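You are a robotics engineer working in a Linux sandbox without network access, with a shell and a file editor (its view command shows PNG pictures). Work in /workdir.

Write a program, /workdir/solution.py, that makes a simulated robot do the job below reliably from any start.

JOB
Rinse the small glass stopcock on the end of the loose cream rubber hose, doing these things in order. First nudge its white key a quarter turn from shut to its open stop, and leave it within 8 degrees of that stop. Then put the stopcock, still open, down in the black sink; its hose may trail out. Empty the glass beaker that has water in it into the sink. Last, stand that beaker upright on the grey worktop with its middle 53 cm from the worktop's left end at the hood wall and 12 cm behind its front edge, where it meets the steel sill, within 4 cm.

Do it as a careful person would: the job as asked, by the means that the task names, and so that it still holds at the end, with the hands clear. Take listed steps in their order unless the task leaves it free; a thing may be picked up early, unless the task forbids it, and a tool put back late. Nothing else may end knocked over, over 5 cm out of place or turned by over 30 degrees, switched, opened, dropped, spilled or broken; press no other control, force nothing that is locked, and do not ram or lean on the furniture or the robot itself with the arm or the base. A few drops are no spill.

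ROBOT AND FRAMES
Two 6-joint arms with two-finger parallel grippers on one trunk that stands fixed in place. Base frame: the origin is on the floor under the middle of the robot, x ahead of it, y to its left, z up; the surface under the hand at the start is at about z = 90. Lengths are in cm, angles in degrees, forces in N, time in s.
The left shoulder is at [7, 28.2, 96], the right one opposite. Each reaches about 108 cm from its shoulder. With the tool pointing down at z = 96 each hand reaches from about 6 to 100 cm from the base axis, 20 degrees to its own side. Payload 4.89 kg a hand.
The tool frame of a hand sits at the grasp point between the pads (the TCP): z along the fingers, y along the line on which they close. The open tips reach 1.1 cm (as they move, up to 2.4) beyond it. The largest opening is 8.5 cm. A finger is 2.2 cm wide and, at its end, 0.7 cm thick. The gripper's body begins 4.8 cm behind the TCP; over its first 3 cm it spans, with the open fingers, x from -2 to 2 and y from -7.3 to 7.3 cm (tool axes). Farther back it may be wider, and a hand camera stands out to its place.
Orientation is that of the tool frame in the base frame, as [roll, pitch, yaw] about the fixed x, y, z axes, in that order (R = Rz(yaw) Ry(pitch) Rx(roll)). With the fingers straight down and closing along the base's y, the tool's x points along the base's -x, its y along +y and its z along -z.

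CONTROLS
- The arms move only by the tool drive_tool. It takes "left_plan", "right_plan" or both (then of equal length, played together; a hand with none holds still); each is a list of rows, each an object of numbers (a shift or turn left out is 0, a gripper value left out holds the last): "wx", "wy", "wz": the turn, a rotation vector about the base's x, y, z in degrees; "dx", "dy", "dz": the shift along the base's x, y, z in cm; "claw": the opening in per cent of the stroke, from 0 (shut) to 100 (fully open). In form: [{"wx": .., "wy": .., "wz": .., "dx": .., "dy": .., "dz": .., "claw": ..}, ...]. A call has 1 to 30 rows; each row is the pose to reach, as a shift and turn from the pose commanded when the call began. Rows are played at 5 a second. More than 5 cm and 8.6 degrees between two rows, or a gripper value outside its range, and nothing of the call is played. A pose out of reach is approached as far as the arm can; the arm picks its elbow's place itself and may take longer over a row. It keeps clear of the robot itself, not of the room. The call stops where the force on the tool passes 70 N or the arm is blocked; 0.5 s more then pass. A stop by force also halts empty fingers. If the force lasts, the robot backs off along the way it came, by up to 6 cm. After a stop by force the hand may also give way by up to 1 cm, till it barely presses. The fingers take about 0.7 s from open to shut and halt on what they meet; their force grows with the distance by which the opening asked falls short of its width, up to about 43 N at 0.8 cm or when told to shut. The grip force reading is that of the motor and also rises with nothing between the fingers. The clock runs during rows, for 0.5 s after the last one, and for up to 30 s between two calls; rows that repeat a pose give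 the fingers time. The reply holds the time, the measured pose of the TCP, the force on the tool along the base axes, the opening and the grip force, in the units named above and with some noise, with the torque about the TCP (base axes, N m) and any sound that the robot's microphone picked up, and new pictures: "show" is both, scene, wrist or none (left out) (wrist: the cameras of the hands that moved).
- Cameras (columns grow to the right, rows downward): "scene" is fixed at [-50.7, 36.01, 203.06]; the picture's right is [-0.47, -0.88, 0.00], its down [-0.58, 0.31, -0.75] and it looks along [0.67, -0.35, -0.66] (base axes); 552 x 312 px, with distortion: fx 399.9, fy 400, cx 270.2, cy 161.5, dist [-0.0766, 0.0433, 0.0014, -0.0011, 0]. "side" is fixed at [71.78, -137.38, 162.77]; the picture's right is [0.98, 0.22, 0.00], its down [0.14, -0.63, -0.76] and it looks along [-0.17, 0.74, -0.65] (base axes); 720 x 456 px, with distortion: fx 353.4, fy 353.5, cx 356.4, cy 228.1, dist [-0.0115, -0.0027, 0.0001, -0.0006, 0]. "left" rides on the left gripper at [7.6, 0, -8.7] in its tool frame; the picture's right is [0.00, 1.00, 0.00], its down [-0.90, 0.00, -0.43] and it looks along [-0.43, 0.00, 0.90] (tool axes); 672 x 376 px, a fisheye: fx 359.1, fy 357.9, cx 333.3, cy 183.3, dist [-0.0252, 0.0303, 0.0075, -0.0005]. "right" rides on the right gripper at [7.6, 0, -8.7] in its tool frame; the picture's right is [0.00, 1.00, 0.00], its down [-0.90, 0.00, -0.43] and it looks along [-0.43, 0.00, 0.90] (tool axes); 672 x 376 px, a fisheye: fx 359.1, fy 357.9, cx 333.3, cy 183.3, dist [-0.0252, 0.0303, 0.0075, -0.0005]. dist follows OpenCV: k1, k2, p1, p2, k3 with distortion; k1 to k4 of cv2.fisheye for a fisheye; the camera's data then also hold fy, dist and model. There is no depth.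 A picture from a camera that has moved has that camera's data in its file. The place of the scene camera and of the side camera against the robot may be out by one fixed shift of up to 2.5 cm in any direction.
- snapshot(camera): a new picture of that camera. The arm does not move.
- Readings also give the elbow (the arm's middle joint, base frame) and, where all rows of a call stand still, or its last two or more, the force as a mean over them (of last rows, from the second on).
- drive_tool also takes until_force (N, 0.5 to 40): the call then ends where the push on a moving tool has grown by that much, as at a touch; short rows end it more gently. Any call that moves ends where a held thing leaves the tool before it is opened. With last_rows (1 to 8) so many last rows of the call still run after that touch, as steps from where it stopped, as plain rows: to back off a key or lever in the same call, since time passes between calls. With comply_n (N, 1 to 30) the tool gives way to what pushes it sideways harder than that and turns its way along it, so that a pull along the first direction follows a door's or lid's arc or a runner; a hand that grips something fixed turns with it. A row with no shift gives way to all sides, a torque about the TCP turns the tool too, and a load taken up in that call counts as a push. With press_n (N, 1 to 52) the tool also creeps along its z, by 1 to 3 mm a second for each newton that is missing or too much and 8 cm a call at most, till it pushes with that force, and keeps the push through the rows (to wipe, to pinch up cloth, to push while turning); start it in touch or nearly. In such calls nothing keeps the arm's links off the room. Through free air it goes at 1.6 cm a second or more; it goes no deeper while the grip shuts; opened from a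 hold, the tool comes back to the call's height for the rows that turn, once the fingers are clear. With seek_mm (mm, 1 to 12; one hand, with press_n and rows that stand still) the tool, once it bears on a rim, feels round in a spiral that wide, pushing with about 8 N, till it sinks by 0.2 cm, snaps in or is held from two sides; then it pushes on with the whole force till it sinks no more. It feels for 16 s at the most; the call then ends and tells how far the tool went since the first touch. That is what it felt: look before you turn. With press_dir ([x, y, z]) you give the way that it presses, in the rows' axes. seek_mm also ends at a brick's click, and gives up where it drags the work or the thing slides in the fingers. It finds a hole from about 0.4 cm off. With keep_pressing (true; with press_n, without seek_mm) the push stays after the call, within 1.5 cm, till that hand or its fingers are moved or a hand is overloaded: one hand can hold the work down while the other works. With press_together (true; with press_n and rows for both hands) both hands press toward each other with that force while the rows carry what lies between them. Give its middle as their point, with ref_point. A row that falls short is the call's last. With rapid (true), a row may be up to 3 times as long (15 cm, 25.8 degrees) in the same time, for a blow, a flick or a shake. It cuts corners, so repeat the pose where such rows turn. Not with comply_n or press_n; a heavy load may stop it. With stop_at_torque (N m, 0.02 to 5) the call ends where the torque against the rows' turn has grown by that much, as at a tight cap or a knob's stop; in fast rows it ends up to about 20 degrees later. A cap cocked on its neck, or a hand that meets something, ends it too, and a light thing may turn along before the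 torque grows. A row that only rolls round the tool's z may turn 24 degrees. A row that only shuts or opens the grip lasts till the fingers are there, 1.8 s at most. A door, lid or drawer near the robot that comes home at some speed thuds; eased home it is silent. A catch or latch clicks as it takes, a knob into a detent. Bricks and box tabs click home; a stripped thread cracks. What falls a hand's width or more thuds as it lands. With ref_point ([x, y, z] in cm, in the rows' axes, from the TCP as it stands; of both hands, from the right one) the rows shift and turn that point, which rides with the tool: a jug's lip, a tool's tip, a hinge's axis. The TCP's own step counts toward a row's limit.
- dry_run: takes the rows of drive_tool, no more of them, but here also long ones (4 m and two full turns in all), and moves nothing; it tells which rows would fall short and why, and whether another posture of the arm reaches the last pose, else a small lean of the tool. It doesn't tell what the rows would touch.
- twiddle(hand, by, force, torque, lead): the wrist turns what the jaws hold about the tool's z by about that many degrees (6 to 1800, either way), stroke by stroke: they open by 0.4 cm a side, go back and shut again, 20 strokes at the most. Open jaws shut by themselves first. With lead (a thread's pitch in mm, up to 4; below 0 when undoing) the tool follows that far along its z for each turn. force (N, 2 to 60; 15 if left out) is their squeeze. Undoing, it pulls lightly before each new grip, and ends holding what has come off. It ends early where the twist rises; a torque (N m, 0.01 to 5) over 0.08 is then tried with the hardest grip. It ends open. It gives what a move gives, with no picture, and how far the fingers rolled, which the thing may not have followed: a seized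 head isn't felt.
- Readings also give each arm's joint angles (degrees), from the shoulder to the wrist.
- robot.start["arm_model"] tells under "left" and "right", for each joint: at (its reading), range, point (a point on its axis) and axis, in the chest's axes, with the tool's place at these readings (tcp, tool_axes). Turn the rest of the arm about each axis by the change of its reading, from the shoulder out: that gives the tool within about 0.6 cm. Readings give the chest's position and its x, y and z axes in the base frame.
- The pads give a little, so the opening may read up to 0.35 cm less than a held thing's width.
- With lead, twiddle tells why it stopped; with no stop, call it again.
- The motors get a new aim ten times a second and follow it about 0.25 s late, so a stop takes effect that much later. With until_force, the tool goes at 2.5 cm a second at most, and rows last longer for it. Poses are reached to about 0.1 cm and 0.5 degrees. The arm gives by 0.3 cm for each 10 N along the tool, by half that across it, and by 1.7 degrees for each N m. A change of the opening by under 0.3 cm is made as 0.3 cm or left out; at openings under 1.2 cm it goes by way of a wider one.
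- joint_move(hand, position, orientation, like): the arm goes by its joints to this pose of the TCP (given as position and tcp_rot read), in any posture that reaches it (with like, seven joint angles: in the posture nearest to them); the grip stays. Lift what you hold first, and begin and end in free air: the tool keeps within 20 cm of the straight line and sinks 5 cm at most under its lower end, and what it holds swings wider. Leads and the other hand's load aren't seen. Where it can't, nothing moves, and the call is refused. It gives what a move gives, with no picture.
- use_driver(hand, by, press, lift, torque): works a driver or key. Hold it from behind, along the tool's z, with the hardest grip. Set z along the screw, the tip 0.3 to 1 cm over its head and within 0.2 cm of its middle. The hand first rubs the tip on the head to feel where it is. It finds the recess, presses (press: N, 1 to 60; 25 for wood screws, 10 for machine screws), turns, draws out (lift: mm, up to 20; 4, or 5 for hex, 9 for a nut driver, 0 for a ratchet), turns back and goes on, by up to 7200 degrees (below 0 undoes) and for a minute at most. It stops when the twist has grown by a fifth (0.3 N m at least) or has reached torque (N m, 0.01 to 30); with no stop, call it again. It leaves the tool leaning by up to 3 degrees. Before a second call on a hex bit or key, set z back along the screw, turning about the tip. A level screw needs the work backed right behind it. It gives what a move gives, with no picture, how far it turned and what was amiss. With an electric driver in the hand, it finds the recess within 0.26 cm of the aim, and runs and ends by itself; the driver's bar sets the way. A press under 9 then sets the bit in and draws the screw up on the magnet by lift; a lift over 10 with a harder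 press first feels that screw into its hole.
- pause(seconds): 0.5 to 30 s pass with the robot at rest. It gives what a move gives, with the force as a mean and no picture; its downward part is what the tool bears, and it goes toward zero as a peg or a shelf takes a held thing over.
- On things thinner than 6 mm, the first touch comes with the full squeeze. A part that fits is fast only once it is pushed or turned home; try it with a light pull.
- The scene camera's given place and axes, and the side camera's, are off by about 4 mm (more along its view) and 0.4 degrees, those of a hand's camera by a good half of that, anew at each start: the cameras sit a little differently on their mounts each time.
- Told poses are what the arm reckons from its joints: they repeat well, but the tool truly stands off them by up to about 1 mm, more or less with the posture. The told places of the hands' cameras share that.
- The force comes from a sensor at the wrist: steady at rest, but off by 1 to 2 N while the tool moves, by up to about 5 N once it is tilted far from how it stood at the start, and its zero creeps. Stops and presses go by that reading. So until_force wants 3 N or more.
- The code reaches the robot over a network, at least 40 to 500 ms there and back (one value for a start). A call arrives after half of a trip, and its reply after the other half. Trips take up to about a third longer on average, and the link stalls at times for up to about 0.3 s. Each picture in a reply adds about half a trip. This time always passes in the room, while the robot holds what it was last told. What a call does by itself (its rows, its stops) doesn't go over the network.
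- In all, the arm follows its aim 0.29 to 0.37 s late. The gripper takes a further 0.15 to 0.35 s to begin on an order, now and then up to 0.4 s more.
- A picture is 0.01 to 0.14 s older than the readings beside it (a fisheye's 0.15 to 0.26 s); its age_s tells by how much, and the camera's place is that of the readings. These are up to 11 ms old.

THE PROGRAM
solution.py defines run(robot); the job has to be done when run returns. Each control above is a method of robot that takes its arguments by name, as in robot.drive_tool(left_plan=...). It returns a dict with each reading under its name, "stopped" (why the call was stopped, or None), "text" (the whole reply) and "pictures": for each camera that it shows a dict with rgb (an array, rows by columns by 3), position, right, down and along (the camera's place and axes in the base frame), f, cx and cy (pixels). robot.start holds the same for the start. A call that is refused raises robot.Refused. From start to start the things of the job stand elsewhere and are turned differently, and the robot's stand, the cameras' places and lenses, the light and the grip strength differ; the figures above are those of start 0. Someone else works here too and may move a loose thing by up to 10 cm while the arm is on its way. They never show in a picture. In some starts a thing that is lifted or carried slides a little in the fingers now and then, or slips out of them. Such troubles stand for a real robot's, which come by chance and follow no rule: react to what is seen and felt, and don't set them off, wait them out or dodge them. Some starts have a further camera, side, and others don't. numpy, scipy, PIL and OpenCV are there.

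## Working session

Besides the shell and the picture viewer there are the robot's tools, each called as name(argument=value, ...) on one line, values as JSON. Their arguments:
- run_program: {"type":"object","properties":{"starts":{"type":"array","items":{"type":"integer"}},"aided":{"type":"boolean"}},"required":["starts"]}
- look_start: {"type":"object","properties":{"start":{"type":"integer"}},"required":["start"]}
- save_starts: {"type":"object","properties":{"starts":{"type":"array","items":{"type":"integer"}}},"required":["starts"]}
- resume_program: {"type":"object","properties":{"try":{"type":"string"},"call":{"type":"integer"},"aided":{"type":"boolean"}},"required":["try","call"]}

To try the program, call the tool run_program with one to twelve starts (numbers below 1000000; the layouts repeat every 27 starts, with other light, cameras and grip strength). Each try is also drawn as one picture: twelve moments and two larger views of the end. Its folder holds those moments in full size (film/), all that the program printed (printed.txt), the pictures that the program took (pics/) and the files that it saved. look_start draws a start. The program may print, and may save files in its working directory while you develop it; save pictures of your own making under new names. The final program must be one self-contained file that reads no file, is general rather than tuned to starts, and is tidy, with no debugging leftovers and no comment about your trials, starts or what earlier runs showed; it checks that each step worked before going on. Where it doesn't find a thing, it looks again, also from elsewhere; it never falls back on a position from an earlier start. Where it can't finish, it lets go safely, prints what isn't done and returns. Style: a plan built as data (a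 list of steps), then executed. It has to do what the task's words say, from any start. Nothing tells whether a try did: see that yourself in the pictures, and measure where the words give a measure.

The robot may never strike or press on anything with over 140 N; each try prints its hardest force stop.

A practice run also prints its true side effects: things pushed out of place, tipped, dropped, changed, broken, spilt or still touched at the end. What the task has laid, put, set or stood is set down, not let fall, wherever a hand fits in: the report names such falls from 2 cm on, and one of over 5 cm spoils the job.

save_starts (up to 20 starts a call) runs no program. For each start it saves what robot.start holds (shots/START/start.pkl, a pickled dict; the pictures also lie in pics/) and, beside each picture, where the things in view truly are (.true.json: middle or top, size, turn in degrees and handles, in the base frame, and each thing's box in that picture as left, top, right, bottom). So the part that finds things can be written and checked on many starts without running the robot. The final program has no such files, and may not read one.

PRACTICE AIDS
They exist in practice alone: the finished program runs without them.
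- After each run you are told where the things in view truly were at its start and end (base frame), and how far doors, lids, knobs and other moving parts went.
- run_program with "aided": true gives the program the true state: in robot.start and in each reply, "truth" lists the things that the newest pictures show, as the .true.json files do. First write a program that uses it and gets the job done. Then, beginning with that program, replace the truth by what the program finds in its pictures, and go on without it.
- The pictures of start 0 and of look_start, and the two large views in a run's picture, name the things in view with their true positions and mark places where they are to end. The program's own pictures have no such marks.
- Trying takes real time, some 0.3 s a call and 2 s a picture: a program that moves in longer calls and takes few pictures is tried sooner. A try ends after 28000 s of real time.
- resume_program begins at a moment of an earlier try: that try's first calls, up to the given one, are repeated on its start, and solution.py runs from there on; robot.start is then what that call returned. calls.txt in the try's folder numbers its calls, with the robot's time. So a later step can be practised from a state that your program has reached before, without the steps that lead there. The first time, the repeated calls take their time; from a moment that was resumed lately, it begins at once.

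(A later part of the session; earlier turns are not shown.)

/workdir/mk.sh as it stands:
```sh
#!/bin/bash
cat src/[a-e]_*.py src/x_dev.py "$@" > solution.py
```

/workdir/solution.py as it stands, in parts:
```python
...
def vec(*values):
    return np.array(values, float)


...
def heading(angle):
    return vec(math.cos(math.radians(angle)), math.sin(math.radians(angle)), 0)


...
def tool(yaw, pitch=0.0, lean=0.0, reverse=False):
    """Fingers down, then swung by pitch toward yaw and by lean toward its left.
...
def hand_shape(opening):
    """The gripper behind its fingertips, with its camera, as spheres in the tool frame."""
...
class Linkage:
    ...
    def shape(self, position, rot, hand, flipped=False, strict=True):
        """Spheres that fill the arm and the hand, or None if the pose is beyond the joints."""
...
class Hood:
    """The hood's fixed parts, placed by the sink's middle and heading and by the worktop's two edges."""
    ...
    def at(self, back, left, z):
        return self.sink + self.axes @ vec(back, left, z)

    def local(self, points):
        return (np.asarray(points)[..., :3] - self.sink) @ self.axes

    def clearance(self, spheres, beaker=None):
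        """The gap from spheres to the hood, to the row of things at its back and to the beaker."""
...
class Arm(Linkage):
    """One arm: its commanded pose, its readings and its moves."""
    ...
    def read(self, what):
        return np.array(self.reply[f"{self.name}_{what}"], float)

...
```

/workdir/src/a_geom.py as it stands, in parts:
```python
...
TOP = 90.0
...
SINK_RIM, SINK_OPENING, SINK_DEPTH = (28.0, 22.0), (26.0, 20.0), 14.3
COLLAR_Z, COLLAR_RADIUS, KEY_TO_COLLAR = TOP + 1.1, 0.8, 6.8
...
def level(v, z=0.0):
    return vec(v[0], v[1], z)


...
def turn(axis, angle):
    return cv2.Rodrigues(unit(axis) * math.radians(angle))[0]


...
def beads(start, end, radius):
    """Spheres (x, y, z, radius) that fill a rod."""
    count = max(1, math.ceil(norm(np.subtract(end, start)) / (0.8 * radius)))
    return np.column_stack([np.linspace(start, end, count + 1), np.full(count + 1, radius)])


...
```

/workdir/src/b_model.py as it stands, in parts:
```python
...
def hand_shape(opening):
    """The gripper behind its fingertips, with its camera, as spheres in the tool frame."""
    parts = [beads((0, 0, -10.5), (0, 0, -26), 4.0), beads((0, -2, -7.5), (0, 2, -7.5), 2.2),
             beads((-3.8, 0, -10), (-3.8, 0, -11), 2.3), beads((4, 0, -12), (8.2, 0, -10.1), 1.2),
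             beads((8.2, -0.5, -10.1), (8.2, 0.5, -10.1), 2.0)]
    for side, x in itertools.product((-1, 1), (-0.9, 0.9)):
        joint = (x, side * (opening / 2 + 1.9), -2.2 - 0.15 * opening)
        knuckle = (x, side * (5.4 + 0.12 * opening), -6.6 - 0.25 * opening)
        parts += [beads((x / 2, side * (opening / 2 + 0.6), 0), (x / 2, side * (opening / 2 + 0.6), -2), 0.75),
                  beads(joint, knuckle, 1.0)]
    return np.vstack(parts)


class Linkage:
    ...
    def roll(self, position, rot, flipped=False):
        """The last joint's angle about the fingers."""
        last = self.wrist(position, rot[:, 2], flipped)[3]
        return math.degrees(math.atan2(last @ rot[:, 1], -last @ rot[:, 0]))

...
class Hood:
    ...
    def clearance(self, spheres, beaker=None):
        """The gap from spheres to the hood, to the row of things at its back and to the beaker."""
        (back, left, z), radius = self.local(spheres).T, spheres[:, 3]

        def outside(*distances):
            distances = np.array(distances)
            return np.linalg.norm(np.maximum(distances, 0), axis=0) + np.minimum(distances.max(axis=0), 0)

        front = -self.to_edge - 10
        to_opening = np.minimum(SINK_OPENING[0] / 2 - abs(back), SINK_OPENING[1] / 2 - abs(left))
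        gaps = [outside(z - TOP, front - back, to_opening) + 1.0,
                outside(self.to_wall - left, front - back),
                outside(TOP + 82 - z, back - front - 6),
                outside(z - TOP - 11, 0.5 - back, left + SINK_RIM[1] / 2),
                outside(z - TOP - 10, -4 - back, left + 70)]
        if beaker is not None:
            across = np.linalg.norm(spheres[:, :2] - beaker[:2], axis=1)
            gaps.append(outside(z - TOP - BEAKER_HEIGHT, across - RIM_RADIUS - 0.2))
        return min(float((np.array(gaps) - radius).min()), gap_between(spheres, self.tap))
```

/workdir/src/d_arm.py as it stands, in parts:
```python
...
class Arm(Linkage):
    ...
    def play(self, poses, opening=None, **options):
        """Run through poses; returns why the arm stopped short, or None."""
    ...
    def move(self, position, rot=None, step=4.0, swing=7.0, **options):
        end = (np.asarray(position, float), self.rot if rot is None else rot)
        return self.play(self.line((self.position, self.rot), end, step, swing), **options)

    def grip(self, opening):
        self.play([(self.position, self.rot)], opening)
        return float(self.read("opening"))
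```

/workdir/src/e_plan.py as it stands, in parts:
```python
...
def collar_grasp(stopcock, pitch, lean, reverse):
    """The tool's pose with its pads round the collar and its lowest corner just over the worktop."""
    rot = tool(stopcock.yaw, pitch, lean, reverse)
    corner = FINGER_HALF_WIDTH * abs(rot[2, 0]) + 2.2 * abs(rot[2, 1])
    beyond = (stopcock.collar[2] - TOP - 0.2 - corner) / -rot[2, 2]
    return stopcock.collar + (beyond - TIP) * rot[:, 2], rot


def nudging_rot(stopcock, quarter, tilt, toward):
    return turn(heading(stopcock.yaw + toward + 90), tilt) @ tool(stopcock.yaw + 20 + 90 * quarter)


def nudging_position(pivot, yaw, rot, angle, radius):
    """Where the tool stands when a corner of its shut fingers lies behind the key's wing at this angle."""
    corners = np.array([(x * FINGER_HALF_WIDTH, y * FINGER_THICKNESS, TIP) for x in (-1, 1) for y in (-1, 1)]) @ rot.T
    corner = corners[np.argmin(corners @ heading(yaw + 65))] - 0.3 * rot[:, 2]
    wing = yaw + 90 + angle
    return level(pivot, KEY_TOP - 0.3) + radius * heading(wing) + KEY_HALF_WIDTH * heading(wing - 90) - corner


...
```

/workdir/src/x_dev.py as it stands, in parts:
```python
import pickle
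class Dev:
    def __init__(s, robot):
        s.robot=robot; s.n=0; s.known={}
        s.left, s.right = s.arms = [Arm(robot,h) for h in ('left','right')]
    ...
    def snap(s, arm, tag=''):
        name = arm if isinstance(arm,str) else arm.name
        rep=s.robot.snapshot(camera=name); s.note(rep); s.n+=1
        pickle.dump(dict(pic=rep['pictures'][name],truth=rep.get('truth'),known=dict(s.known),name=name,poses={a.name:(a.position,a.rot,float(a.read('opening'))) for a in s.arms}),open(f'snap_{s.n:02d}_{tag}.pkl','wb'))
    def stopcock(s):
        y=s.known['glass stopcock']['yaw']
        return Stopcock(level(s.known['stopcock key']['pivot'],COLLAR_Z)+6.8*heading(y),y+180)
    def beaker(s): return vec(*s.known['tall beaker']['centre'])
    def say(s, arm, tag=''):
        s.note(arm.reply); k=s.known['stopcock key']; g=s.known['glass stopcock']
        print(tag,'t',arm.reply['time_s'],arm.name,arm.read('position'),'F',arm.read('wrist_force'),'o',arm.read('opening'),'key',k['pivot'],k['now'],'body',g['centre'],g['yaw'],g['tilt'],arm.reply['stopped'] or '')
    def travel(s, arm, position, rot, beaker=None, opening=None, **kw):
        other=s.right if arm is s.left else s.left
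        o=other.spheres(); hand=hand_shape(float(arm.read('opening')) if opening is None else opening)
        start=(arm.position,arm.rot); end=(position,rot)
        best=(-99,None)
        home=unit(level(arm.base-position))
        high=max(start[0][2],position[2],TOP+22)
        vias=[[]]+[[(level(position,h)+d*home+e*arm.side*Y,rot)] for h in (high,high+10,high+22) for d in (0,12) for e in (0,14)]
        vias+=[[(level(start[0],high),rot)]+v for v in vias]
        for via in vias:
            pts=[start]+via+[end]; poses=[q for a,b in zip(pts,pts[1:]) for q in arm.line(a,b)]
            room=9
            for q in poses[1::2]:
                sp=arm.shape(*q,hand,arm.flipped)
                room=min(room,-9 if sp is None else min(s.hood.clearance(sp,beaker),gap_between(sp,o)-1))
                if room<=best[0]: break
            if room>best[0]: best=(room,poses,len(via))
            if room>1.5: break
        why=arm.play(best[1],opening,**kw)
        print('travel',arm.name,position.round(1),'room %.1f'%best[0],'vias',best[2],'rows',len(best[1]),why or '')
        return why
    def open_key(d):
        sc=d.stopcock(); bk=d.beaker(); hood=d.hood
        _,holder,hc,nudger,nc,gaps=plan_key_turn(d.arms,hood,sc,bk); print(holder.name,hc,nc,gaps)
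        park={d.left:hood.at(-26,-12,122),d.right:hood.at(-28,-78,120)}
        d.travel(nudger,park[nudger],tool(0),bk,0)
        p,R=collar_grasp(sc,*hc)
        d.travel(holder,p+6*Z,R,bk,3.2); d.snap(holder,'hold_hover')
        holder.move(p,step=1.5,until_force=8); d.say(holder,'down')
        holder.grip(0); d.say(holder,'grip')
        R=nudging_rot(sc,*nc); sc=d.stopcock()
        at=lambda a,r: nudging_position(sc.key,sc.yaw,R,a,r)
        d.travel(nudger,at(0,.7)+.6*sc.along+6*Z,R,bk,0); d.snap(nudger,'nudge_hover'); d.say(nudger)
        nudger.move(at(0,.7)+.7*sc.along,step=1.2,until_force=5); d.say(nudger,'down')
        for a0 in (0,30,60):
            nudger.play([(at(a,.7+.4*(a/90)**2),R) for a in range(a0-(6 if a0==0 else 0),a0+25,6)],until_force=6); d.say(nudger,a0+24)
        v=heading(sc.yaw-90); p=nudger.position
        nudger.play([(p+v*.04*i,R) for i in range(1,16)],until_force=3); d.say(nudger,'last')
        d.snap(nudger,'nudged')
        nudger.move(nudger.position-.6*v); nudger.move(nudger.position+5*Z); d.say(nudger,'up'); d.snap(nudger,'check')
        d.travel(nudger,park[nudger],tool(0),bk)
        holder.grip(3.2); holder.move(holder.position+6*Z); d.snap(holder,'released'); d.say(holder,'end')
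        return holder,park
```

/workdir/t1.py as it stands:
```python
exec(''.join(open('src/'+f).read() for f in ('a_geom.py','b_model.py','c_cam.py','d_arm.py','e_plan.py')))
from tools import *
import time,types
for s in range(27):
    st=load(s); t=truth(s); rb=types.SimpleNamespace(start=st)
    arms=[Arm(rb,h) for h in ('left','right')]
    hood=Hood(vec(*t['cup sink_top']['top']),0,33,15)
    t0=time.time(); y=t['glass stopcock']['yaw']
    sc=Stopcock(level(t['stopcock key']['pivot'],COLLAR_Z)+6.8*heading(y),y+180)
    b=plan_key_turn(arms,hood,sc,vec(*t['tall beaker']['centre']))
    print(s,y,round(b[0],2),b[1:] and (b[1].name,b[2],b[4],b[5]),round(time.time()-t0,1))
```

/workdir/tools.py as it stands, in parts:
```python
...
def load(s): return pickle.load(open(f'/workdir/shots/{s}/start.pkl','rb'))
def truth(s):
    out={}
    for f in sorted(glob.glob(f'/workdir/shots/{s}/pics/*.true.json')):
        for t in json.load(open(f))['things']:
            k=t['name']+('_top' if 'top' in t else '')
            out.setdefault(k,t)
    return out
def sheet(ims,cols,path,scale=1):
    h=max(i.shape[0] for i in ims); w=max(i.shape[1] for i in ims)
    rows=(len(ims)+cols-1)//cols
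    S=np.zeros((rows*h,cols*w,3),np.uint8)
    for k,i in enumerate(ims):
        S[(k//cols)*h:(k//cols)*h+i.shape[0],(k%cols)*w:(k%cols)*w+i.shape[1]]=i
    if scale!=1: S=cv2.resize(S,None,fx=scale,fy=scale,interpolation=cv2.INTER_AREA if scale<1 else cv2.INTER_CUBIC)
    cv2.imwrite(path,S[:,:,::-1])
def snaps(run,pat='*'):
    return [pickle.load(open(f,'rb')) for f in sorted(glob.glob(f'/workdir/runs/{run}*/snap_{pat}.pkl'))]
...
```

run_program(starts=[20,0,18], aided=true)

```text
start 20: the program ran to its end; ended at 38 s after 20 calls; force stops 0; side effects: none; picture: runs/005_start20/film.png
truly, at the start (base frame, cm): stopcock key middle [49.9, -15.8, 93.0], turned to 0.0 degrees (shut 0.0, open 90.0); glass stopcock middle [48.1, -12.9, 91.1], turned 121.0 degrees; cup sink top [68.0, 38.0, 75.7], turned -90.0 degrees; tall beaker middle [50.0, 13.0, 95.6], turned -90.0 degrees; cup sink middle [68.0, 38.0, 80.7], turned -90.0 degrees; hood worktop front top [47.5, -50.0, 90.0], turned -90.0 degrees; tube cap middle [70.7, 2.8, 100.3], turned -90.0 degrees; tube cap middle [69.7, 7.1, 100.3], turned -90.0 degrees; assay tube middle [70.7, 2.8, 95.5], turned -90.0 degrees; stirring rod middle [63.3, 5.0, 90.3], turned -94.0 degrees; assay tube middle [69.7, 7.1, 95.5], turned -90.0 degrees; spare hose middle [29.4, -2.6, 87.1]; evaporating basin middle [71.0, -13.0, 91.8], turned -90.0 degrees; small rack middle [72.0, 2.0, 92.6], turned -77.0 degrees; hood light switch middle [25.2, 58.0, 130.1], turned to 11.0 degrees (shut -11.0, open 11.0); hood fan switch middle [25.2, 58.0, 115.1], turned to 11.0 degrees (shut -11.0, open 11.0)
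truly, at the end (base frame, cm): stopcock key middle [49.8, -15.9, 93.0], turned to 90.0 degrees (shut 0.0, open 90.0); glass stopcock middle [48.1, -12.9, 91.1], turned 120.0 degrees; tall beaker middle [50.0, 13.0, 95.6], turned -90.0 degrees; cup sink middle [68.0, 38.0, 80.7], turned -90.0 degrees; hood worktop front top [47.5, -50.0, 90.0], turned -90.0 degrees; spare hose middle [29.4, -2.6, 87.1]; stirring rod middle [63.3, 5.0, 90.3], turned -94.0 degrees; evaporating basin middle [71.0, -13.0, 91.8], turned -90.0 degrees; tube cap middle [70.7, 2.8, 100.3], turned -90.0 degrees; assay tube middle [70.7, 2.8, 95.5], turned -90.0 degrees; tube cap middle [69.7, 7.1, 100.3], turned -90.0 degrees; assay tube middle [69.7, 7.1, 95.5], turned -90.0 degrees; small rack middle [72.0, 2.0, 92.6], turned -77.0 degrees; medium beaker middle [68.0, -37.0, 94.8], turned -62.0 degrees; weighing boat middle [82.0, -18.5, 90.5], turned -105.0 degrees; sponge middle [71.0, 20.5, 91.6]
truly, parts that move: stopcock key turns from 0 (shut) to 90 (open) degrees: 0 at the start, 0 to 90 on the way, 90 at the end; hood light switch turns from -11 (shut) to 11 (open) degrees: 11 at the start, 11 to 11 on the way, 11 at the end; hood fan switch turns from -11 (shut) to 11 (open) degrees: 11 at the start, 11 to 11 on the way, 11 at the end
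left (45, 0, False) (1, 0, 0) (2.6, 5.1, 3.6)
travel right [ 40. -40. 120.] room 9.0 vias 0 rows 11 
travel left [45.6 -8.6 98.7] room 5.5 vias 0 rows 14 
down t 10.7 left [45.61 -8.56 92.67] F [-0.7 -1.   1. ] o 3.16 key [49.9, -15.8, 92.2] 0.0 body [48.1, -12.9, 91.1] 121.0 0 
grip t 12.3 left [45.61 -8.56 92.67] F [-0.8 -0.8  1.4] o 1.68 key [49.9, -15.8, 92.2] 0.0 body [48.1, -12.9, 91.1] 120.0 0 
travel right [ 52.2 -15.8 101.6] room 6.9 vias 0 rows 11 
 t 15.4 right [ 52.2  -15.77 101.59] F [-0.6 -0.3  0.4] o 0.0 key [49.9, -15.8, 92.2] 0.0 body [48.1, -12.9, 91.1] 120.0 0 
down t 19.0 right [ 52.21 -15.84  95.59] F [-0.2 -0.1  0.3] o 0.0 key [49.8, -15.8, 92.2] 0.0 body [48.1, -12.9, 91.1] 120.0 0 
24 t 21.1 right [ 51.83 -14.96  95.63] F [ 0.2 -1.  -0.2] o 0.0 key [49.8, -15.8, 92.2] 14.8 body [48.1, -12.9, 91.1] 120.0 0 
54 t 23.0 right [ 51.52 -14.57  95.59] F [ 0.3 -0.8  0.1] o 0.0 key [49.8, -15.8, 92.2] 42.4 body [48.1, -12.9, 91.1] 120.0 0 
84 t 24.8 right [ 50.93 -14.31  95.6 ] F [1.3 0.4 1.1] o 0.0 key [49.8, -15.8, 92.2] 75.6 body [48.1, -12.9, 91.1] 120.0 0 
last t 28.7 right [ 50.52 -14.55  95.64] F [ 2.3  1.4 -0.5] o 0.0 key [49.7, -15.9, 92.2] 90.0 body [48.0, -13.0, 91.1] 120.0 0 
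up t 31.3 right [ 50.95 -14.32 100.55] F [-0.1 -0.1 -0.3] o 0.0 key [49.7, -15.9, 92.2] 90.0 body [48.1, -12.9, 91.1] 120.0 0 
travel right [ 40. -40. 120.] room 7.1 vias 0 rows 11 
end t 37.3 left [45.62 -8.61 98.7 ] F [-0.4 -1.2 -0.1] o 3.16 key [49.8, -15.9, 92.2] 90.0 body [48.1, -12.9, 91.1] 120.0 0

start 0: the program ran to its end; ended at 37 s after 20 calls; force stops 0; side effects: none; picture: runs/005_start0/film.png
truly, at the start (base frame, cm): stopcock key middle [48.4, -0.2, 93.0], turned to 0.0 degrees (shut 0.0, open 90.0); glass stopcock middle [50.3, 2.6, 91.1], turned 55.0 degrees; cup sink top [68.0, 38.0, 75.7], turned -90.0 degrees; tall beaker middle [55.1, 15.7, 95.6], turned 105.0 degrees; cup sink middle [68.0, 38.0, 80.7], turned -90.0 degrees; hood worktop front top [47.5, -50.0, 90.0], turned -90.0 degrees; tube cap middle [70.7, 2.8, 100.3], turned -90.0 degrees; tube cap middle [69.7, 7.1, 100.3], turned -90.0 degrees; spare hose middle [66.1, -4.7, 92.8]; stirring rod middle [63.3, 5.0, 90.3], turned -94.0 degrees; assay tube middle [70.7, 2.8, 95.5], turned -90.0 degrees; assay tube middle [69.7, 7.1, 95.5], turned -90.0 degrees; hood light switch middle [25.2, 58.0, 130.1], turned to 11.0 degrees (shut -11.0, open 11.0); hood fan switch middle [25.2, 58.0, 115.1], turned to 11.0 degrees (shut -11.0, open 11.0); small rack middle [72.0, 2.0, 92.6], turned -77.0 degrees; evaporating basin middle [71.0, -13.0, 91.8], turned -90.0 degrees
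truly, at the end (base frame, cm): stopcock key middle [48.3, -0.1, 93.0], turned to 74.8 degrees (shut 0.0, open 90.0); glass stopcock middle [50.3, 2.6, 91.1], turned 55.0 degrees; tall beaker middle [55.1, 15.7, 95.6], turned 105.0 degrees; cup sink middle [68.0, 38.0, 80.7], turned -90.0 degrees; hood worktop front top [47.5, -50.0, 90.0], turned -90.0 degrees; stirring rod middle [63.3, 5.0, 90.4], turned -94.0 degrees; tube cap middle [69.7, 7.1, 100.3], turned -90.0 degrees; assay tube middle [69.7, 7.1, 95.5], turned -90.0 degrees; spare hose middle [66.1, -4.6, 92.8]; tube cap middle [70.7, 2.8, 100.3], turned -90.0 degrees; assay tube middle [70.7, 2.8, 95.5], turned -90.0 degrees; small rack middle [72.0, 2.0, 92.6], turned -77.0 degrees; sponge middle [71.0, 20.5, 91.6]; evaporating basin middle [71.0, -13.0, 91.8], turned -90.0 degrees; waste beaker middle [85.0, 19.0, 96.3], turned -50.0 degrees; box of nitrile gloves middle [87.0, -3.0, 93.3], turned -95.0 degrees
truly, parts that move: stopcock key turns from 0 (shut) to 90 (open) degrees: 0 at the start, 0 to 74.8 on the way, 74.8 at the end; hood light switch turns from -11 (shut) to 11 (open) degrees: 11 at the start, 11 to 11 on the way, 11 at the end; hood fan switch turns from -11 (shut) to 11 (open) degrees: 11 at the start, 11 to 11 on the way, 11 at the end
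left (5, -20, False) (2, 20, 0) (1.0, 4.5, 1.5)
travel right [ 40. -40. 120.] room 9.0 vias 0 rows 12 
travel left [53.1  5.1 99.3] room 2.0 vias 0 rows 20 
down t 11.8 left [53.06  5.12 93.29] F [-0.2  0.4  0.7] o 3.24 key [48.4, -0.2, 92.2] 0.0 body [50.3, 2.6, 91.1] 55.0 0 
grip t 13.4 left [53.05  5.13 93.28] F [-0.1  0.6  0.4] o 1.68 key [48.4, -0.2, 92.2] 0.0 body [50.3, 2.6, 91.1] 55.0 0 
travel right [ 48.5  -3.1 101.2] room 1.6 vias 0 rows 14 
 t 17.0 right [ 48.44  -3.09 101.18] F [0.5 0.5 0.2] o 0.0 key [48.4, -0.2, 92.2] 0.0 body [50.3, 2.6, 91.1] 55.0 0 
down t 20.8 right [48.46 -3.16 95.18] F [-0.1  0.8  0.5] o 0.0 key [48.4, -0.2, 92.2] 0.0 body [50.3, 2.6, 91.1] 55.0 0 
24 t 22.8 right [49.02 -2.33 95.2 ] F [-0.3 -0.8 -0.8] o 0.0 key [48.4, -0.2, 92.2] 26.5 body [50.3, 2.6, 91.1] 55.0 0 
54 t 24.6 right [49.23 -1.97 95.22] F [ 0.1 -0.4  0.3] o 0.0 key [48.4, -0.2, 92.2] 48.1 body [50.3, 2.6, 91.1] 55.0 0 
84 t 26.4 right [49.3  -1.44 95.27] F [ 0.9 -1.6  1. ] o 0.0 key [48.4, -0.1, 92.2] 72.8 body [50.3, 2.6, 91.1] 55.0 0 
last t 28.1 right [49.21 -1.36 95.3 ] F [ 0.6 -0.2  0.2] o 0.0 key [48.3, -0.1, 92.2] 74.8 body [50.2, 2.6, 91.1] 55.0 0 stopped in row 5 (right hand): the force on the tool changed by as much as was asked; the commanded pose now lies on the row's line, as far along as the tool got
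up t 30.6 right [ 49.75  -1.65 100.17] F [ 0.2  1.1 -0.8] o 0.0 key [48.3, -0.1, 92.2] 74.8 body [50.3, 2.6, 91.1] 55.0 0 
travel right [ 40. -40. 120.] room 3.6 vias 0 rows 14 
end t 37.0 left [53.07  5.14 99.33] F [ 0.   0.8 -0.7] o 3.24 key [48.3, -0.1, 92.2] 74.8 body [50.3, 2.6, 91.1] 55.0 0

start 18: the program ran to its end; ended at 45 s after 22 calls; force stops 0; side effects: none; picture: runs/005_start18/film.png
truly, at the start (base frame, cm): stopcock key middle [50.4, 4.0, 93.0], turned to 0.0 degrees (shut 0.0, open 90.0); glass stopcock middle [53.7, 3.1, 91.1], turned -15.0 degrees; cup sink top [68.0, 38.0, 75.7], turned -90.0 degrees; tall beaker middle [56.9, 15.7, 95.6], turned 1.0 degrees; cup sink middle [68.0, 38.0, 80.7], turned -90.0 degrees; hood worktop front top [47.5, -50.0, 90.0], turned -90.0 degrees; tube cap middle [70.7, 2.8, 100.3], turned -90.0 degrees; hood light switch middle [25.2, 58.0, 130.1], turned to 11.0 degrees (shut -11.0, open 11.0); tube cap middle [69.7, 7.1, 100.3], turned -90.0 degrees; hood fan switch middle [25.2, 58.0, 115.1], turned to 11.0 degrees (shut -11.0, open 11.0); spare hose middle [63.0, -17.7, 91.4]; stirring rod middle [63.3, 5.0, 90.3], turned -94.0 degrees; assay tube middle [70.7, 2.8, 95.5], turned -90.0 degrees; assay tube middle [69.7, 7.1, 95.5], turned -90.0 degrees; evaporating basin middle [71.0, -13.0, 91.8], turned -90.0 degrees; small rack middle [72.0, 2.0, 92.6], turned -77.0 degrees
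truly, at the end (base frame, cm): stopcock key middle [50.5, 4.4, 93.0], turned to 85.1 degrees (shut 0.0, open 90.0); glass stopcock middle [53.7, 3.4, 91.1], turned -17.0 degrees; tall beaker middle [56.9, 15.7, 95.6], turned 1.0 degrees; cup sink middle [68.0, 38.0, 80.7], turned -90.0 degrees; hood worktop front top [47.5, -50.0, 90.0], turned -90.0 degrees; stirring rod middle [63.3, 5.0, 90.3], turned -94.0 degrees; tube cap middle [69.7, 7.1, 100.3], turned -90.0 degrees; tube cap middle [70.7, 2.8, 100.3], turned -90.0 degrees; assay tube middle [69.7, 7.1, 95.5], turned -90.0 degrees; assay tube middle [70.7, 2.8, 95.5], turned -90.0 degrees; small rack middle [72.0, 2.0, 92.6], turned -77.0 degrees; evaporating basin middle [71.0, -13.0, 91.8], turned -90.0 degrees; spare hose middle [62.9, -17.7, 91.4]; sponge middle [71.0, 20.5, 91.6]; box of nitrile gloves middle [87.0, -3.0, 93.3], turned -95.0 degrees; waste beaker middle [85.0, 19.0, 96.3], turned -50.0 degrees
truly, parts that move: stopcock key turns from 0 (shut) to 90 (open) degrees: 0 at the start, 0 to 85.1 on the way, 85.1 at the end; hood light switch turns from -11 (shut) to 11 (open) degrees: 11 at the start, 11 to 11 on the way, 11 at the end; hood fan switch turns from -11 (shut) to 11 (open) degrees: 11 at the start, 11 to 11 on the way, 11 at the end
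left (15, 20, True) (0, 20, 45) (1.3, 4.4, 2.8)
travel right [ 40. -40. 120.] room 9.0 vias 0 rows 11 
travel left [57.8  2.9 99.4] room 2.1 vias 0 rows 13 
down t 10.3 left [57.83  2.93 93.38] F [1.3 0.  0.7] o 3.23 key [50.4, 4.0, 92.2] 0.0 body [53.7, 3.1, 91.1] -15.0 0 
grip t 11.9 left [57.83  2.93 93.39] F [1.3 0.  0.5] o 1.63 key [50.4, 4.0, 92.3] 0.0 body [53.7, 3.2, 91.1] -14.0 0 
travel right [ 47.8   2.4 101. ] room 3.3 vias 0 rows 29 
 t 19.4 right [ 47.86   2.4  101.05] F [ 1.  -1.6 -0.5] o 0.0 key [50.4, 4.0, 92.3] 0.0 body [53.7, 3.2, 91.1] -14.0 0 
down t 22.9 right [47.76  2.39 95.02] F [ 0.9 -1.3  0.6] o 0.0 key [50.4, 4.0, 92.3] 0.0 body [53.7, 3.2, 91.1] -14.0 0 
24 t 24.9 right [48.64  2.09 94.97] F [-0.2 -0.9  0.3] o 0.0 key [50.4, 4.0, 92.3] 22.2 body [53.7, 3.2, 91.1] -14.0 0 
54 t 26.7 right [49.14  2.06 95.  ] F [-0.6 -1.4 -0.3] o 0.0 key [50.4, 4.0, 92.3] 49.1 body [53.7, 3.2, 91.1] -14.0 1 
84 t 28.5 right [49.71  2.21 95.04] F [ 0.2 -1.8  0.3] o 0.0 key [50.4, 4.0, 92.3] 76.5 body [53.7, 3.2, 91.1] -14.0 1 
last t 32.4 right [49.84  2.8  95.05] F [ 1.  -2.4  0.2] o 0.0 key [50.5, 4.5, 92.3] 85.1 body [53.7, 3.4, 91.1] -18.0 1 stopped in row 15 (right hand): the force on the tool changed by as much as was asked; the commanded pose now lies on the row's line, as far along as the tool got
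up t 34.8 right [ 49.66   2.2  100.  ] F [ 1.3 -1.1 -0.8] o 0.0 key [50.5, 4.5, 92.3] 85.1 body [53.7, 3.4, 91.1] -18.0 1 
travel right [ 40. -40. 120.] room 2.8 vias 0 rows 29 
end t 45.2 left [57.87  3.   99.38] F [ 0.4  0.1 -0.3] o 3.19 key [50.5, 4.4, 92.2] 85.1 body [53.7, 3.4, 91.1] -17.0 0
```

```bash
cd /workdir
cat > t2.py <<'EOF'
exec(open('t1.py').read().split('for s in range')[0])
hand=hand_shape(3.0)
for s in (1,25):
    st=load(s); t=truth(s); rb=types.SimpleNamespace(start=st); arm=Arm(rb,'left')
    hood=Hood(vec(*t['cup sink_top']['top']),0,33,15); print(s,hood.sink)
    for rev in (False,True):
      for yaw in (-90,-60,-45,-30,-15,0,15,30,45,60,90):
        res=[]
        for pitch,lean in itertools.product((-10,0,10,20),(-20,-10,0,10,20)):
            R=tool(yaw,pitch,lean,rev)
            for b,l in itertools.product(range(-6,5,2),range(-5,6,1)):
                c=hood.at(b,l,76.8); p=c-1.7*R[:,2]
                k=hood.local(c+7.8*heading(yaw))
                if abs(k[0])>11.5 or abs(k[1])>8.5: continue
                sp=arm.shape(p,R,hand)
                if sp is None: continue
                sp[:,3]+=np.where(sp[:,2]<94,1.0,0)
                res.append((round(hood.clearance(sp),1),pitch,lean,b,l))
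        res.sort(reverse=True)
        print(rev,yaw,res[:1],[r for r in res if r[2]==0][:1],[r for r in res if r[2]==10][:1])
    break
EOF
python3 t2.py
```

```text
1 [73. 33.  0.]
False -90 [(0.8, -10, 20, 4, 0)] [(0.8, -10, 0, 4, 0)] [(0.8, -10, 10, 4, 0)]
False -60 [(2.3, -10, 20, 0, 2)] [(1.1, -10, 0, 4, -1)] [(1.5, -10, 10, -2, 0)]
False -45 [(1.9, 0, 20, 2, 0)] [(1.2, -10, 0, 4, -2)] [(1.5, -10, 10, 4, 1)]
False -30 [(1.8, 0, 20, 2, 2)] [(0.6, -10, 0, 4, -2)] [(1.3, -10, 10, 4, 1)]
False -15 [(2.0, 10, 20, 2, 1)] [(-0.2, -10, 0, 2, -3)] [(1.4, -10, 10, 2, 0)]
False 0 [(1.8, 10, 20, 2, 3)] [(-0.5, 20, 0, 2, -3)] [(0.8, 20, 10, 2, -1)]
False 15 [(2.3, 20, 20, 2, 4)] [(0.4, 20, 0, 2, -2)] [(1.5, 20, 10, 2, 1)]
False 30 [(2.1, 20, 10, 2, 2)] [(0.7, 20, 0, 4, 0)] [(2.1, 20, 10, 2, 2)]
False 45 [(0.6, 20, 0, 4, 2)] [(0.6, 20, 0, 4, 2)] [(0.6, 10, 10, 4, 2)]
False 60 [(-0.4, 0, 20, 4, 1)] [(-0.5, 10, 0, -6, 1)] [(-0.9, 10, 10, 4, 1)]
False 90 [(-2.1, 10, 20, 4, 0)] [(-2.1, 10, 0, 4, 0)] [(-2.1, 10, 10, 4, 0)]
True -90 [(-0.9, -10, 20, 4, 2)] [(-0.9, -10, 0, 4, 2)] [(-0.9, -10, 10, 4, 2)]
True -60 [(0.6, -10, 20, 4, 4)] [(-0.6, -10, 0, 4, 1)] [(0.1, -10, 10, 4, 2)]
True -45 [(1.5, -10, 20, 2, 4)] [(-0.3, -10, 0, 0, 0)] [(0.6, -10, 10, 4, 2)]
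True -30 [(2.3, -10, 20, -4, 3)] [(0.5, -10, 0, 0, -2)] [(1.3, -10, 10, 0, 1)]
True -15 [(2.5, 0, 20, -2, 2)] [(-0.2, -10, 0, 0, -3)] [(1.4, -10, 10, 0, 0)]
True 0 [(-0.2, 20, 20, 2, 5)] [(-6.0, 20, 0, -4, 4)] [(-3.5, 20, 10, -2, 5)]
True 15 [(2.4, 20, 20, 0, 3)] [(0.4, 20, 0, 2, -2)] [(1.5, 20, 10, 2, 1)]
True 30 [(2.5, 20, 20, -2, 4)] [(1.0, 20, 0, 4, -1)] [(2.1, 20, 10, 2, 2)]
True 45 [(2.6, 20, 10, -2, 2)] [(2.1, 20, 0, 2, 0)] [(2.6, 20, 10, -2, 2)]
True 60 [(1.8, 20, 0, 0, 1)] [(1.8, 20, 0, 0, 1)] [(1.5, 10, 10, -4, 0)]
True 90 [(0.8, 10, 20, 2, 0)] [(0.8, 10, 0, 4, 0)] [(0.8, 10, 10, 4, 0)]
```

```bash
cd /workdir; python3 - <<'EOF'
s=open('src/e_plan.py').read()
s=s.replace("stopcock.yaw + 20 + 90 * quarter","stopcock.yaw + 35 + 90 * quarter").replace("heading(yaw + 65)","heading(yaw + 80)")
s+='''def plan_laying(arm, hood, held):
    """The roomiest tool pose that lays the stopcock on the sink's floor with its hose toward the front.

    held gives the stopcock's collar and its axes in the tool frame.
    """
    collar, axes = held
    reverse = axes[0, 0] > 0
    hand, best = hand_shape(3.0), (-np.inf,)
    for yaw, pitch, lean in itertools.product(range(-45, 46, 15), (-10, 0, 10, 20), (0, 10, 20)):
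        rot = tool(hood.yaw + yaw, pitch, lean, reverse)
        along, _, up = (rot @ axes).T
        dip = -math.degrees(math.asin(along[2]))
        if not -3 < dip < 22:
            continue
        cost = 0.01 * abs(yaw + 10) + 0.02 * math.degrees(math.acos(min(1, up[2])))
        height = TOP - SINK_DEPTH + 1.1 - KEY_TO_COLLAR * min(along[2], 0)
        for back, left in itertools.product((-2, 0, 2, 3.5), range(-2, 5)):
            place = hood.at(back, left, height)
            end = hood.local(place + (KEY_TO_COLLAR + 1) * along)
            position = place - rot @ collar
            spheres = arm.shape(position, rot, hand) if abs(end[0]) < 11.5 and abs(end[1]) < 8.5 else None
            if spheres is not None:
                room = min(hood.clearance(spheres), 2.5)
                if room - cost > best[0]:
                    best = (room - cost, position, rot, (room, yaw, pitch, lean, back, left, dip))
    return best


'''
open('src/e_plan.py','w').write(s)
s=open('src/b_model.py').read()
s=s.replace("gaps = [outside(z - TOP, front - back, to_opening) + 1.0,","gaps = [outside(z - TOP, front - back, to_opening),")
s=s.replace("beads((x / 2, side * (opening / 2 + 0.6), 0), (x / 2, side * (opening / 2 + 0.6), -2), 0.75)","beads((x / 2, side * (opening / 2 + 0.6), -1), (x / 2, side * (opening / 2 + 0.6), -2), 0.75)")
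open('src/b_model.py','w').write(s)
s=open('src/x_dev.py').read()
s=s.replace("""        for a0 in (0,30,60):
            nudger.play([(at(a,.7+.4*(a/90)**2),R) for a in range(a0-(6 if a0==0 else 0),a0+25,6)],until_force=6); d.say(nudger,a0+24)
        v=heading(sc.yaw-90); p=nudger.position
        nudger.play([(p+v*.04*i,R) for i in range(1,16)],until_force=3); d.say(nudger,'last')
""","""        nudger.play([(at(a,.7+.3*(max(a,0)/90)**2),R) for a in range(-6,91,8)],until_force=6); d.say(nudger,90)
        v=heading(sc.yaw-90); p=nudger.position
        nudger.play([(p+v*.05*i,R) for i in range(1,9)],until_force=4.5); d.say(nudger,'last')
""")
s=s.replace("        print(tag,'t'","        log(tag,'t'").replace("print('travel'","log('travel'").replace("import pickle\n","import pickle\ndef log(*a):\n    with open('log.txt','a') as f: print(*a,file=f)\n")
s+='''    def carry(d):
        arm=d.left; hood=d.hood; sc=d.stopcock(); bk=d.beaker()
        d.travel(d.right,hood.at(-28,-78,120),tool(0),bk)
        best=(-9,)
        for c in itertools.product((0,10,20),(20,10,0,-10,-20),(False,True)):
            sp=arm.shape(*collar_grasp(sc,*c),hand_shape(3.2))
            if sp is not None:
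                v=min(hood.clearance(sp,bk),2)-.02*abs(c[0]-10)-.02*abs(c[1]-10)-.004*abs(arm.roll(*collar_grasp(sc,*c)))-.3*c[2]
                if v>best[0]: best=(v,c)
        p,R=collar_grasp(sc,*best[1]); log('grasp',best)
        d.travel(arm,p+6*Z,R,bk,3.2); d.snap(arm,'carry_hover')
        arm.move(p,step=1.5,until_force=8); arm.grip(0); d.say(arm,'grip'); d.snap(arm,'gripped')
        held=(R.T@(sc.collar-p),R.T@turn(Z,sc.yaw))
        _,pp,RR,info=plan_laying(arm,hood,held); log('lay',info)
        z=136
        while arm.shape(level(p,z),R,hand_shape(2)) is None: z-=2
        arm.move(level(p,z),step=3); d.say(arm,'lifted'); d.snap(arm,'lifted'); d.snap('side','c1')
        w=hood.at(-30,hood.local(bk)[1]-20,136)
        Rv=tool(0,10,0,best[1][2]) if not best[1][2] else tool(20,10,0,True)
        arm.move(w,step=3); d.snap('side','c2')
        arm.move(w,RR,step=3,swing=6); d.snap('side','c3');d.snap(arm,'turned')
        arm.move(hood.at(-33,-3,134),step=3); d.snap('side','c4')
        arm.move(hood.at(-22,-1,118),step=3); d.snap('side','c5')
        arm.move(level(pp,100)-7*X,step=3); d.snap('side','c6');d.snap(arm,'over')
        arm.move(level(pp,92)-2*X,step=3)
        arm.move(pp+2*Z,step=2,until_force=15); d.say(arm,'in'); d.snap(arm,'in')
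        arm.move(pp-.6*Z,step=.4,until_force=4); d.say(arm,'floor'); d.snap('scene','c7')
        arm.grip(3.2); d.say(arm,'released'); d.snap(arm,'released')
        arm.move(level(pp,92)-2*X,step=2); d.snap(arm,'out')
        arm.move(level(pp,102)-9*X,step=3); d.snap(arm,'out2');d.say(arm,'out')
        d.travel(arm,hood.at(-26,-10,125),tool(0),bk); d.snap(arm,'after'); d.snap('side','c8'); d.say(arm,'end')
'''
open('src/x_dev.py','w').write(s)
EOF
cat > e3.py <<'EOF'
def run(robot):
    d=Dev(robot); d.open_key(); d.carry()
EOF
./mk.sh e3.py
```

```text
(no output)
```

run_program(starts=[0], aided=true)

```text
start 0: the program ran to its end; ended at 113 s after 59 calls; force stops 0; side effects: none; picture: runs/006_start0/film.png
truly, at the start (base frame, cm): stopcock key middle [48.4, -0.2, 93.0], turned to 0.0 degrees (shut 0.0, open 90.0); glass stopcock middle [50.3, 2.6, 91.1], turned 55.0 degrees; cup sink top [68.0, 38.0, 75.7], turned -90.0 degrees; tall beaker middle [55.1, 15.7, 95.6], turned 105.0 degrees; cup sink middle [68.0, 38.0, 80.7], turned -90.0 degrees; hood worktop front top [47.5, -50.0, 90.0], turned -90.0 degrees; tube cap middle [70.7, 2.8, 100.3], turned -90.0 degrees; tube cap middle [69.7, 7.1, 100.3], turned -90.0 degrees; spare hose middle [66.1, -4.7, 92.8]; stirring rod middle [63.3, 5.0, 90.3], turned -94.0 degrees; assay tube middle [70.7, 2.8, 95.5], turned -90.0 degrees; assay tube middle [69.7, 7.1, 95.5], turned -90.0 degrees; hood light switch middle [25.2, 58.0, 130.1], turned to 11.0 degrees (shut -11.0, open 11.0); hood fan switch middle [25.2, 58.0, 115.1], turned to 11.0 degrees (shut -11.0, open 11.0); small rack middle [72.0, 2.0, 92.6], turned -77.0 degrees; evaporating basin middle [71.0, -13.0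, 91.8], turned -90.0 degrees
truly, at the end (base frame, cm): glass stopcock middle [71.3, 38.6, 77.1], turned 162.0 degrees; cup sink top [68.0, 38.0, 75.7], turned -90.0 degrees; tall beaker middle [55.1, 15.7, 95.6], turned 105.0 degrees; cup sink middle [68.0, 38.0, 80.7], turned -90.0 degrees; hood worktop front top [47.5, -50.0, 90.0], turned -90.0 degrees; hood light switch middle [25.2, 58.0, 130.1], turned to 11.0 degrees (shut -11.0, open 11.0); hood fan switch middle [25.2, 58.0, 115.1], turned to 11.0 degrees (shut -11.0, open 11.0); medium beaker middle [68.0, -37.0, 94.8], turned -62.0 degrees; teaspoon middle [63.5, -49.5, 90.7], turned -84.0 degrees; tube cap middle [69.7, 7.1, 100.3], turned -90.0 degrees; sponge middle [71.0, 20.5, 91.6]
truly, parts that move: stopcock key turns from 0 (shut) to 90 (open) degrees: 0 at the start, 0 to 90 on the way, 90 at the end; hood light switch turns from -11 (shut) to 11 (open) degrees: 11 at the start, 11 to 11 on the way, 11 at the end; hood fan switch turns from -11 (shut) to 11 (open) degrees: 11 at the start, 11 to 11 on the way, 11 at the end; water tap lever turns from 0 (shut) to 80 (open) degrees: 0 at the start, 0 to 0 on the way, 0 at the end
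left (15, -20, False) (1, 10, 0) (0.3, 5.0, 1.3)
```

```bash
cd /workdir; cut -c1-190 runs/006_start0/log.txt; cat >> tools.py <<'EOF'
def tagged(run,tags):
    out=[]
    for t in tags:
        out+=snaps(run,'*_'+t)
    return out
EOF
python3 -c "
from tools import *
S=tagged('006',['c1','c2','c3','c4','c5','c6','c8'])
ims=[cv2.resize(s['pic']['rgb'][0:230,250:500],None,fx=1.6,fy=1.6,interpolation=cv2.INTER_CUBIC) for s in S]
ims+=[cv2.resize(s['pic']['rgb'][60:290,0:250],None,fx=1.6,fy=1.6,interpolation=cv2.INTER_CUBIC) for s in tagged('006',['c7'])]
sheet(ims,4,'v/a.png')
sheet([s['pic']['rgb'] for s in tagged('006',['gripped','lifted','in','out','out2','after'])],3,'v/b.png',.8)
"
```

```text
travel right [ 40. -40. 120.] room 9.0 vias 0 rows 12 
travel left [53.4  5.4 99.4] room 2.6 vias 0 rows 20 
down t 11.9 left [53.36  5.42 93.4 ] F [-0.7  1.4  0.7] o 3.24 key [48.4, -0.2, 92.2] 0.0 body [50.3, 2.6, 91.1] 55.0 0 
grip t 13.5 left [53.35  5.42 93.39] F [-0.9  1.5  0.9] o 1.63 key [48.4, -0.2, 92.2] 0.0 body [50.3, 2.6, 91.1] 55.0 0 
travel right [ 49.4  -2.3 101.6] room 3.3 vias 0 rows 13 
 t 16.9 right [ 49.3   -2.25 101.52] F [0.4 0.1 0. ] o 0.0 key [48.4, -0.2, 92.2] 0.0 body [50.3, 2.6, 91.1] 55.0 0 
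down t 20.6 right [49.32 -2.36 95.52] F [0.4 0.4 0.2] o 0.0 key [48.4, -0.2, 92.2] 0.0 body [50.3, 2.6, 91.1] 55.0 0 
90 t 24.0 right [50.07 -0.56 95.56] F [ 0.4 -0.6 -0.6] o 0.0 key [48.4, -0.2, 92.2] 81.6 body [50.3, 2.6, 91.1] 55.0 0 
last t 26.4 right [49.82 -0.38 95.58] F [ 3.2 -1.4 -0.2] o 0.0 key [48.3, -0.1, 92.2] 90.0 body [50.2, 2.6, 91.1] 55.0 0 
up t 28.9 right [ 50.21  -0.6  100.58] F [ 0.8  0.  -0.5] o 0.0 key [48.4, -0.2, 92.2] 90.0 body [50.3, 2.6, 91.1] 55.0 0 
travel right [ 40. -40. 120.] room 3.7 vias 0 rows 14 
end t 35.3 left [53.37  5.43 99.4 ] F [-0.3  1.2 -0.7] o 3.19 key [48.4, -0.2, 92.2] 90.0 body [50.3, 2.6, 91.1] 55.0 0 
travel right [ 40. -40. 120.] room 9.0 vias 0 rows 1 
grasp (0.7866261415323981, (10, -20, True))
travel left [53.2  5.2 99.4] room 3.5 vias 1 rows 34 
grip t 50.0 left [53.19  5.29 93.35] F [-0.7  0.8  0.3] o 1.68 key [48.4, -0.2, 92.2] 90.0 body [50.3, 2.6, 91.1] 55.0 0 
lay (2.493748940619888, -15, 10, 20, 0, 2, 2.378574532462472e-16)
lifted t 54.2 left [ 53.2    5.25 126.05] F [-0.9  0.7 -1.7] o 1.68 key [48.4, -0.2, 124.9] 90.0 body [50.3, 2.6, 123.8] 55.0 0 
in t 95.8 left [67.5  39.36 81.05] F [ 1.5 -1.4 -1.3] o 1.68 key [74.5, 37.6, 79.6] 90.0 body [71.4, 39.2, 78.8] 165.0 40 
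floor t 98.4 left [67.52 39.36 79.41] F [ 0.9 -1.7 -0.9] o 1.68 key [74.5, 37.6, 78.2] 90.0 body [71.4, 39.1, 77.2] 165.0 40 stopped in row 8 (left hand): the force on the tool changed by as
released t 100.0 left [67.47 39.26 79.42] F [ 1.1 -2.   0. ] o 3.19 key [74.2, 36.6, 77.7] 90.0 body [71.3, 38.6, 77.1] 162.0 61 
out t 105.4 left [ 58.35  39.27 102.  ] F [ 1.1 -2.  -0.9] o 3.19 key [74.2, 36.6, 77.7] 90.0 body [71.3, 38.6, 77.1] 162.0 61 
travel left [ 42.  28. 125.] room 2.9 vias 0 rows 26 
end t 112.4 left [ 41.99  27.93 124.99] F [-0.3 -0.4 -0.4] o 3.19 key [74.2, 36.6, 77.7] 90.0 body [71.3, 38.6, 77.1] 162.0 61 
```

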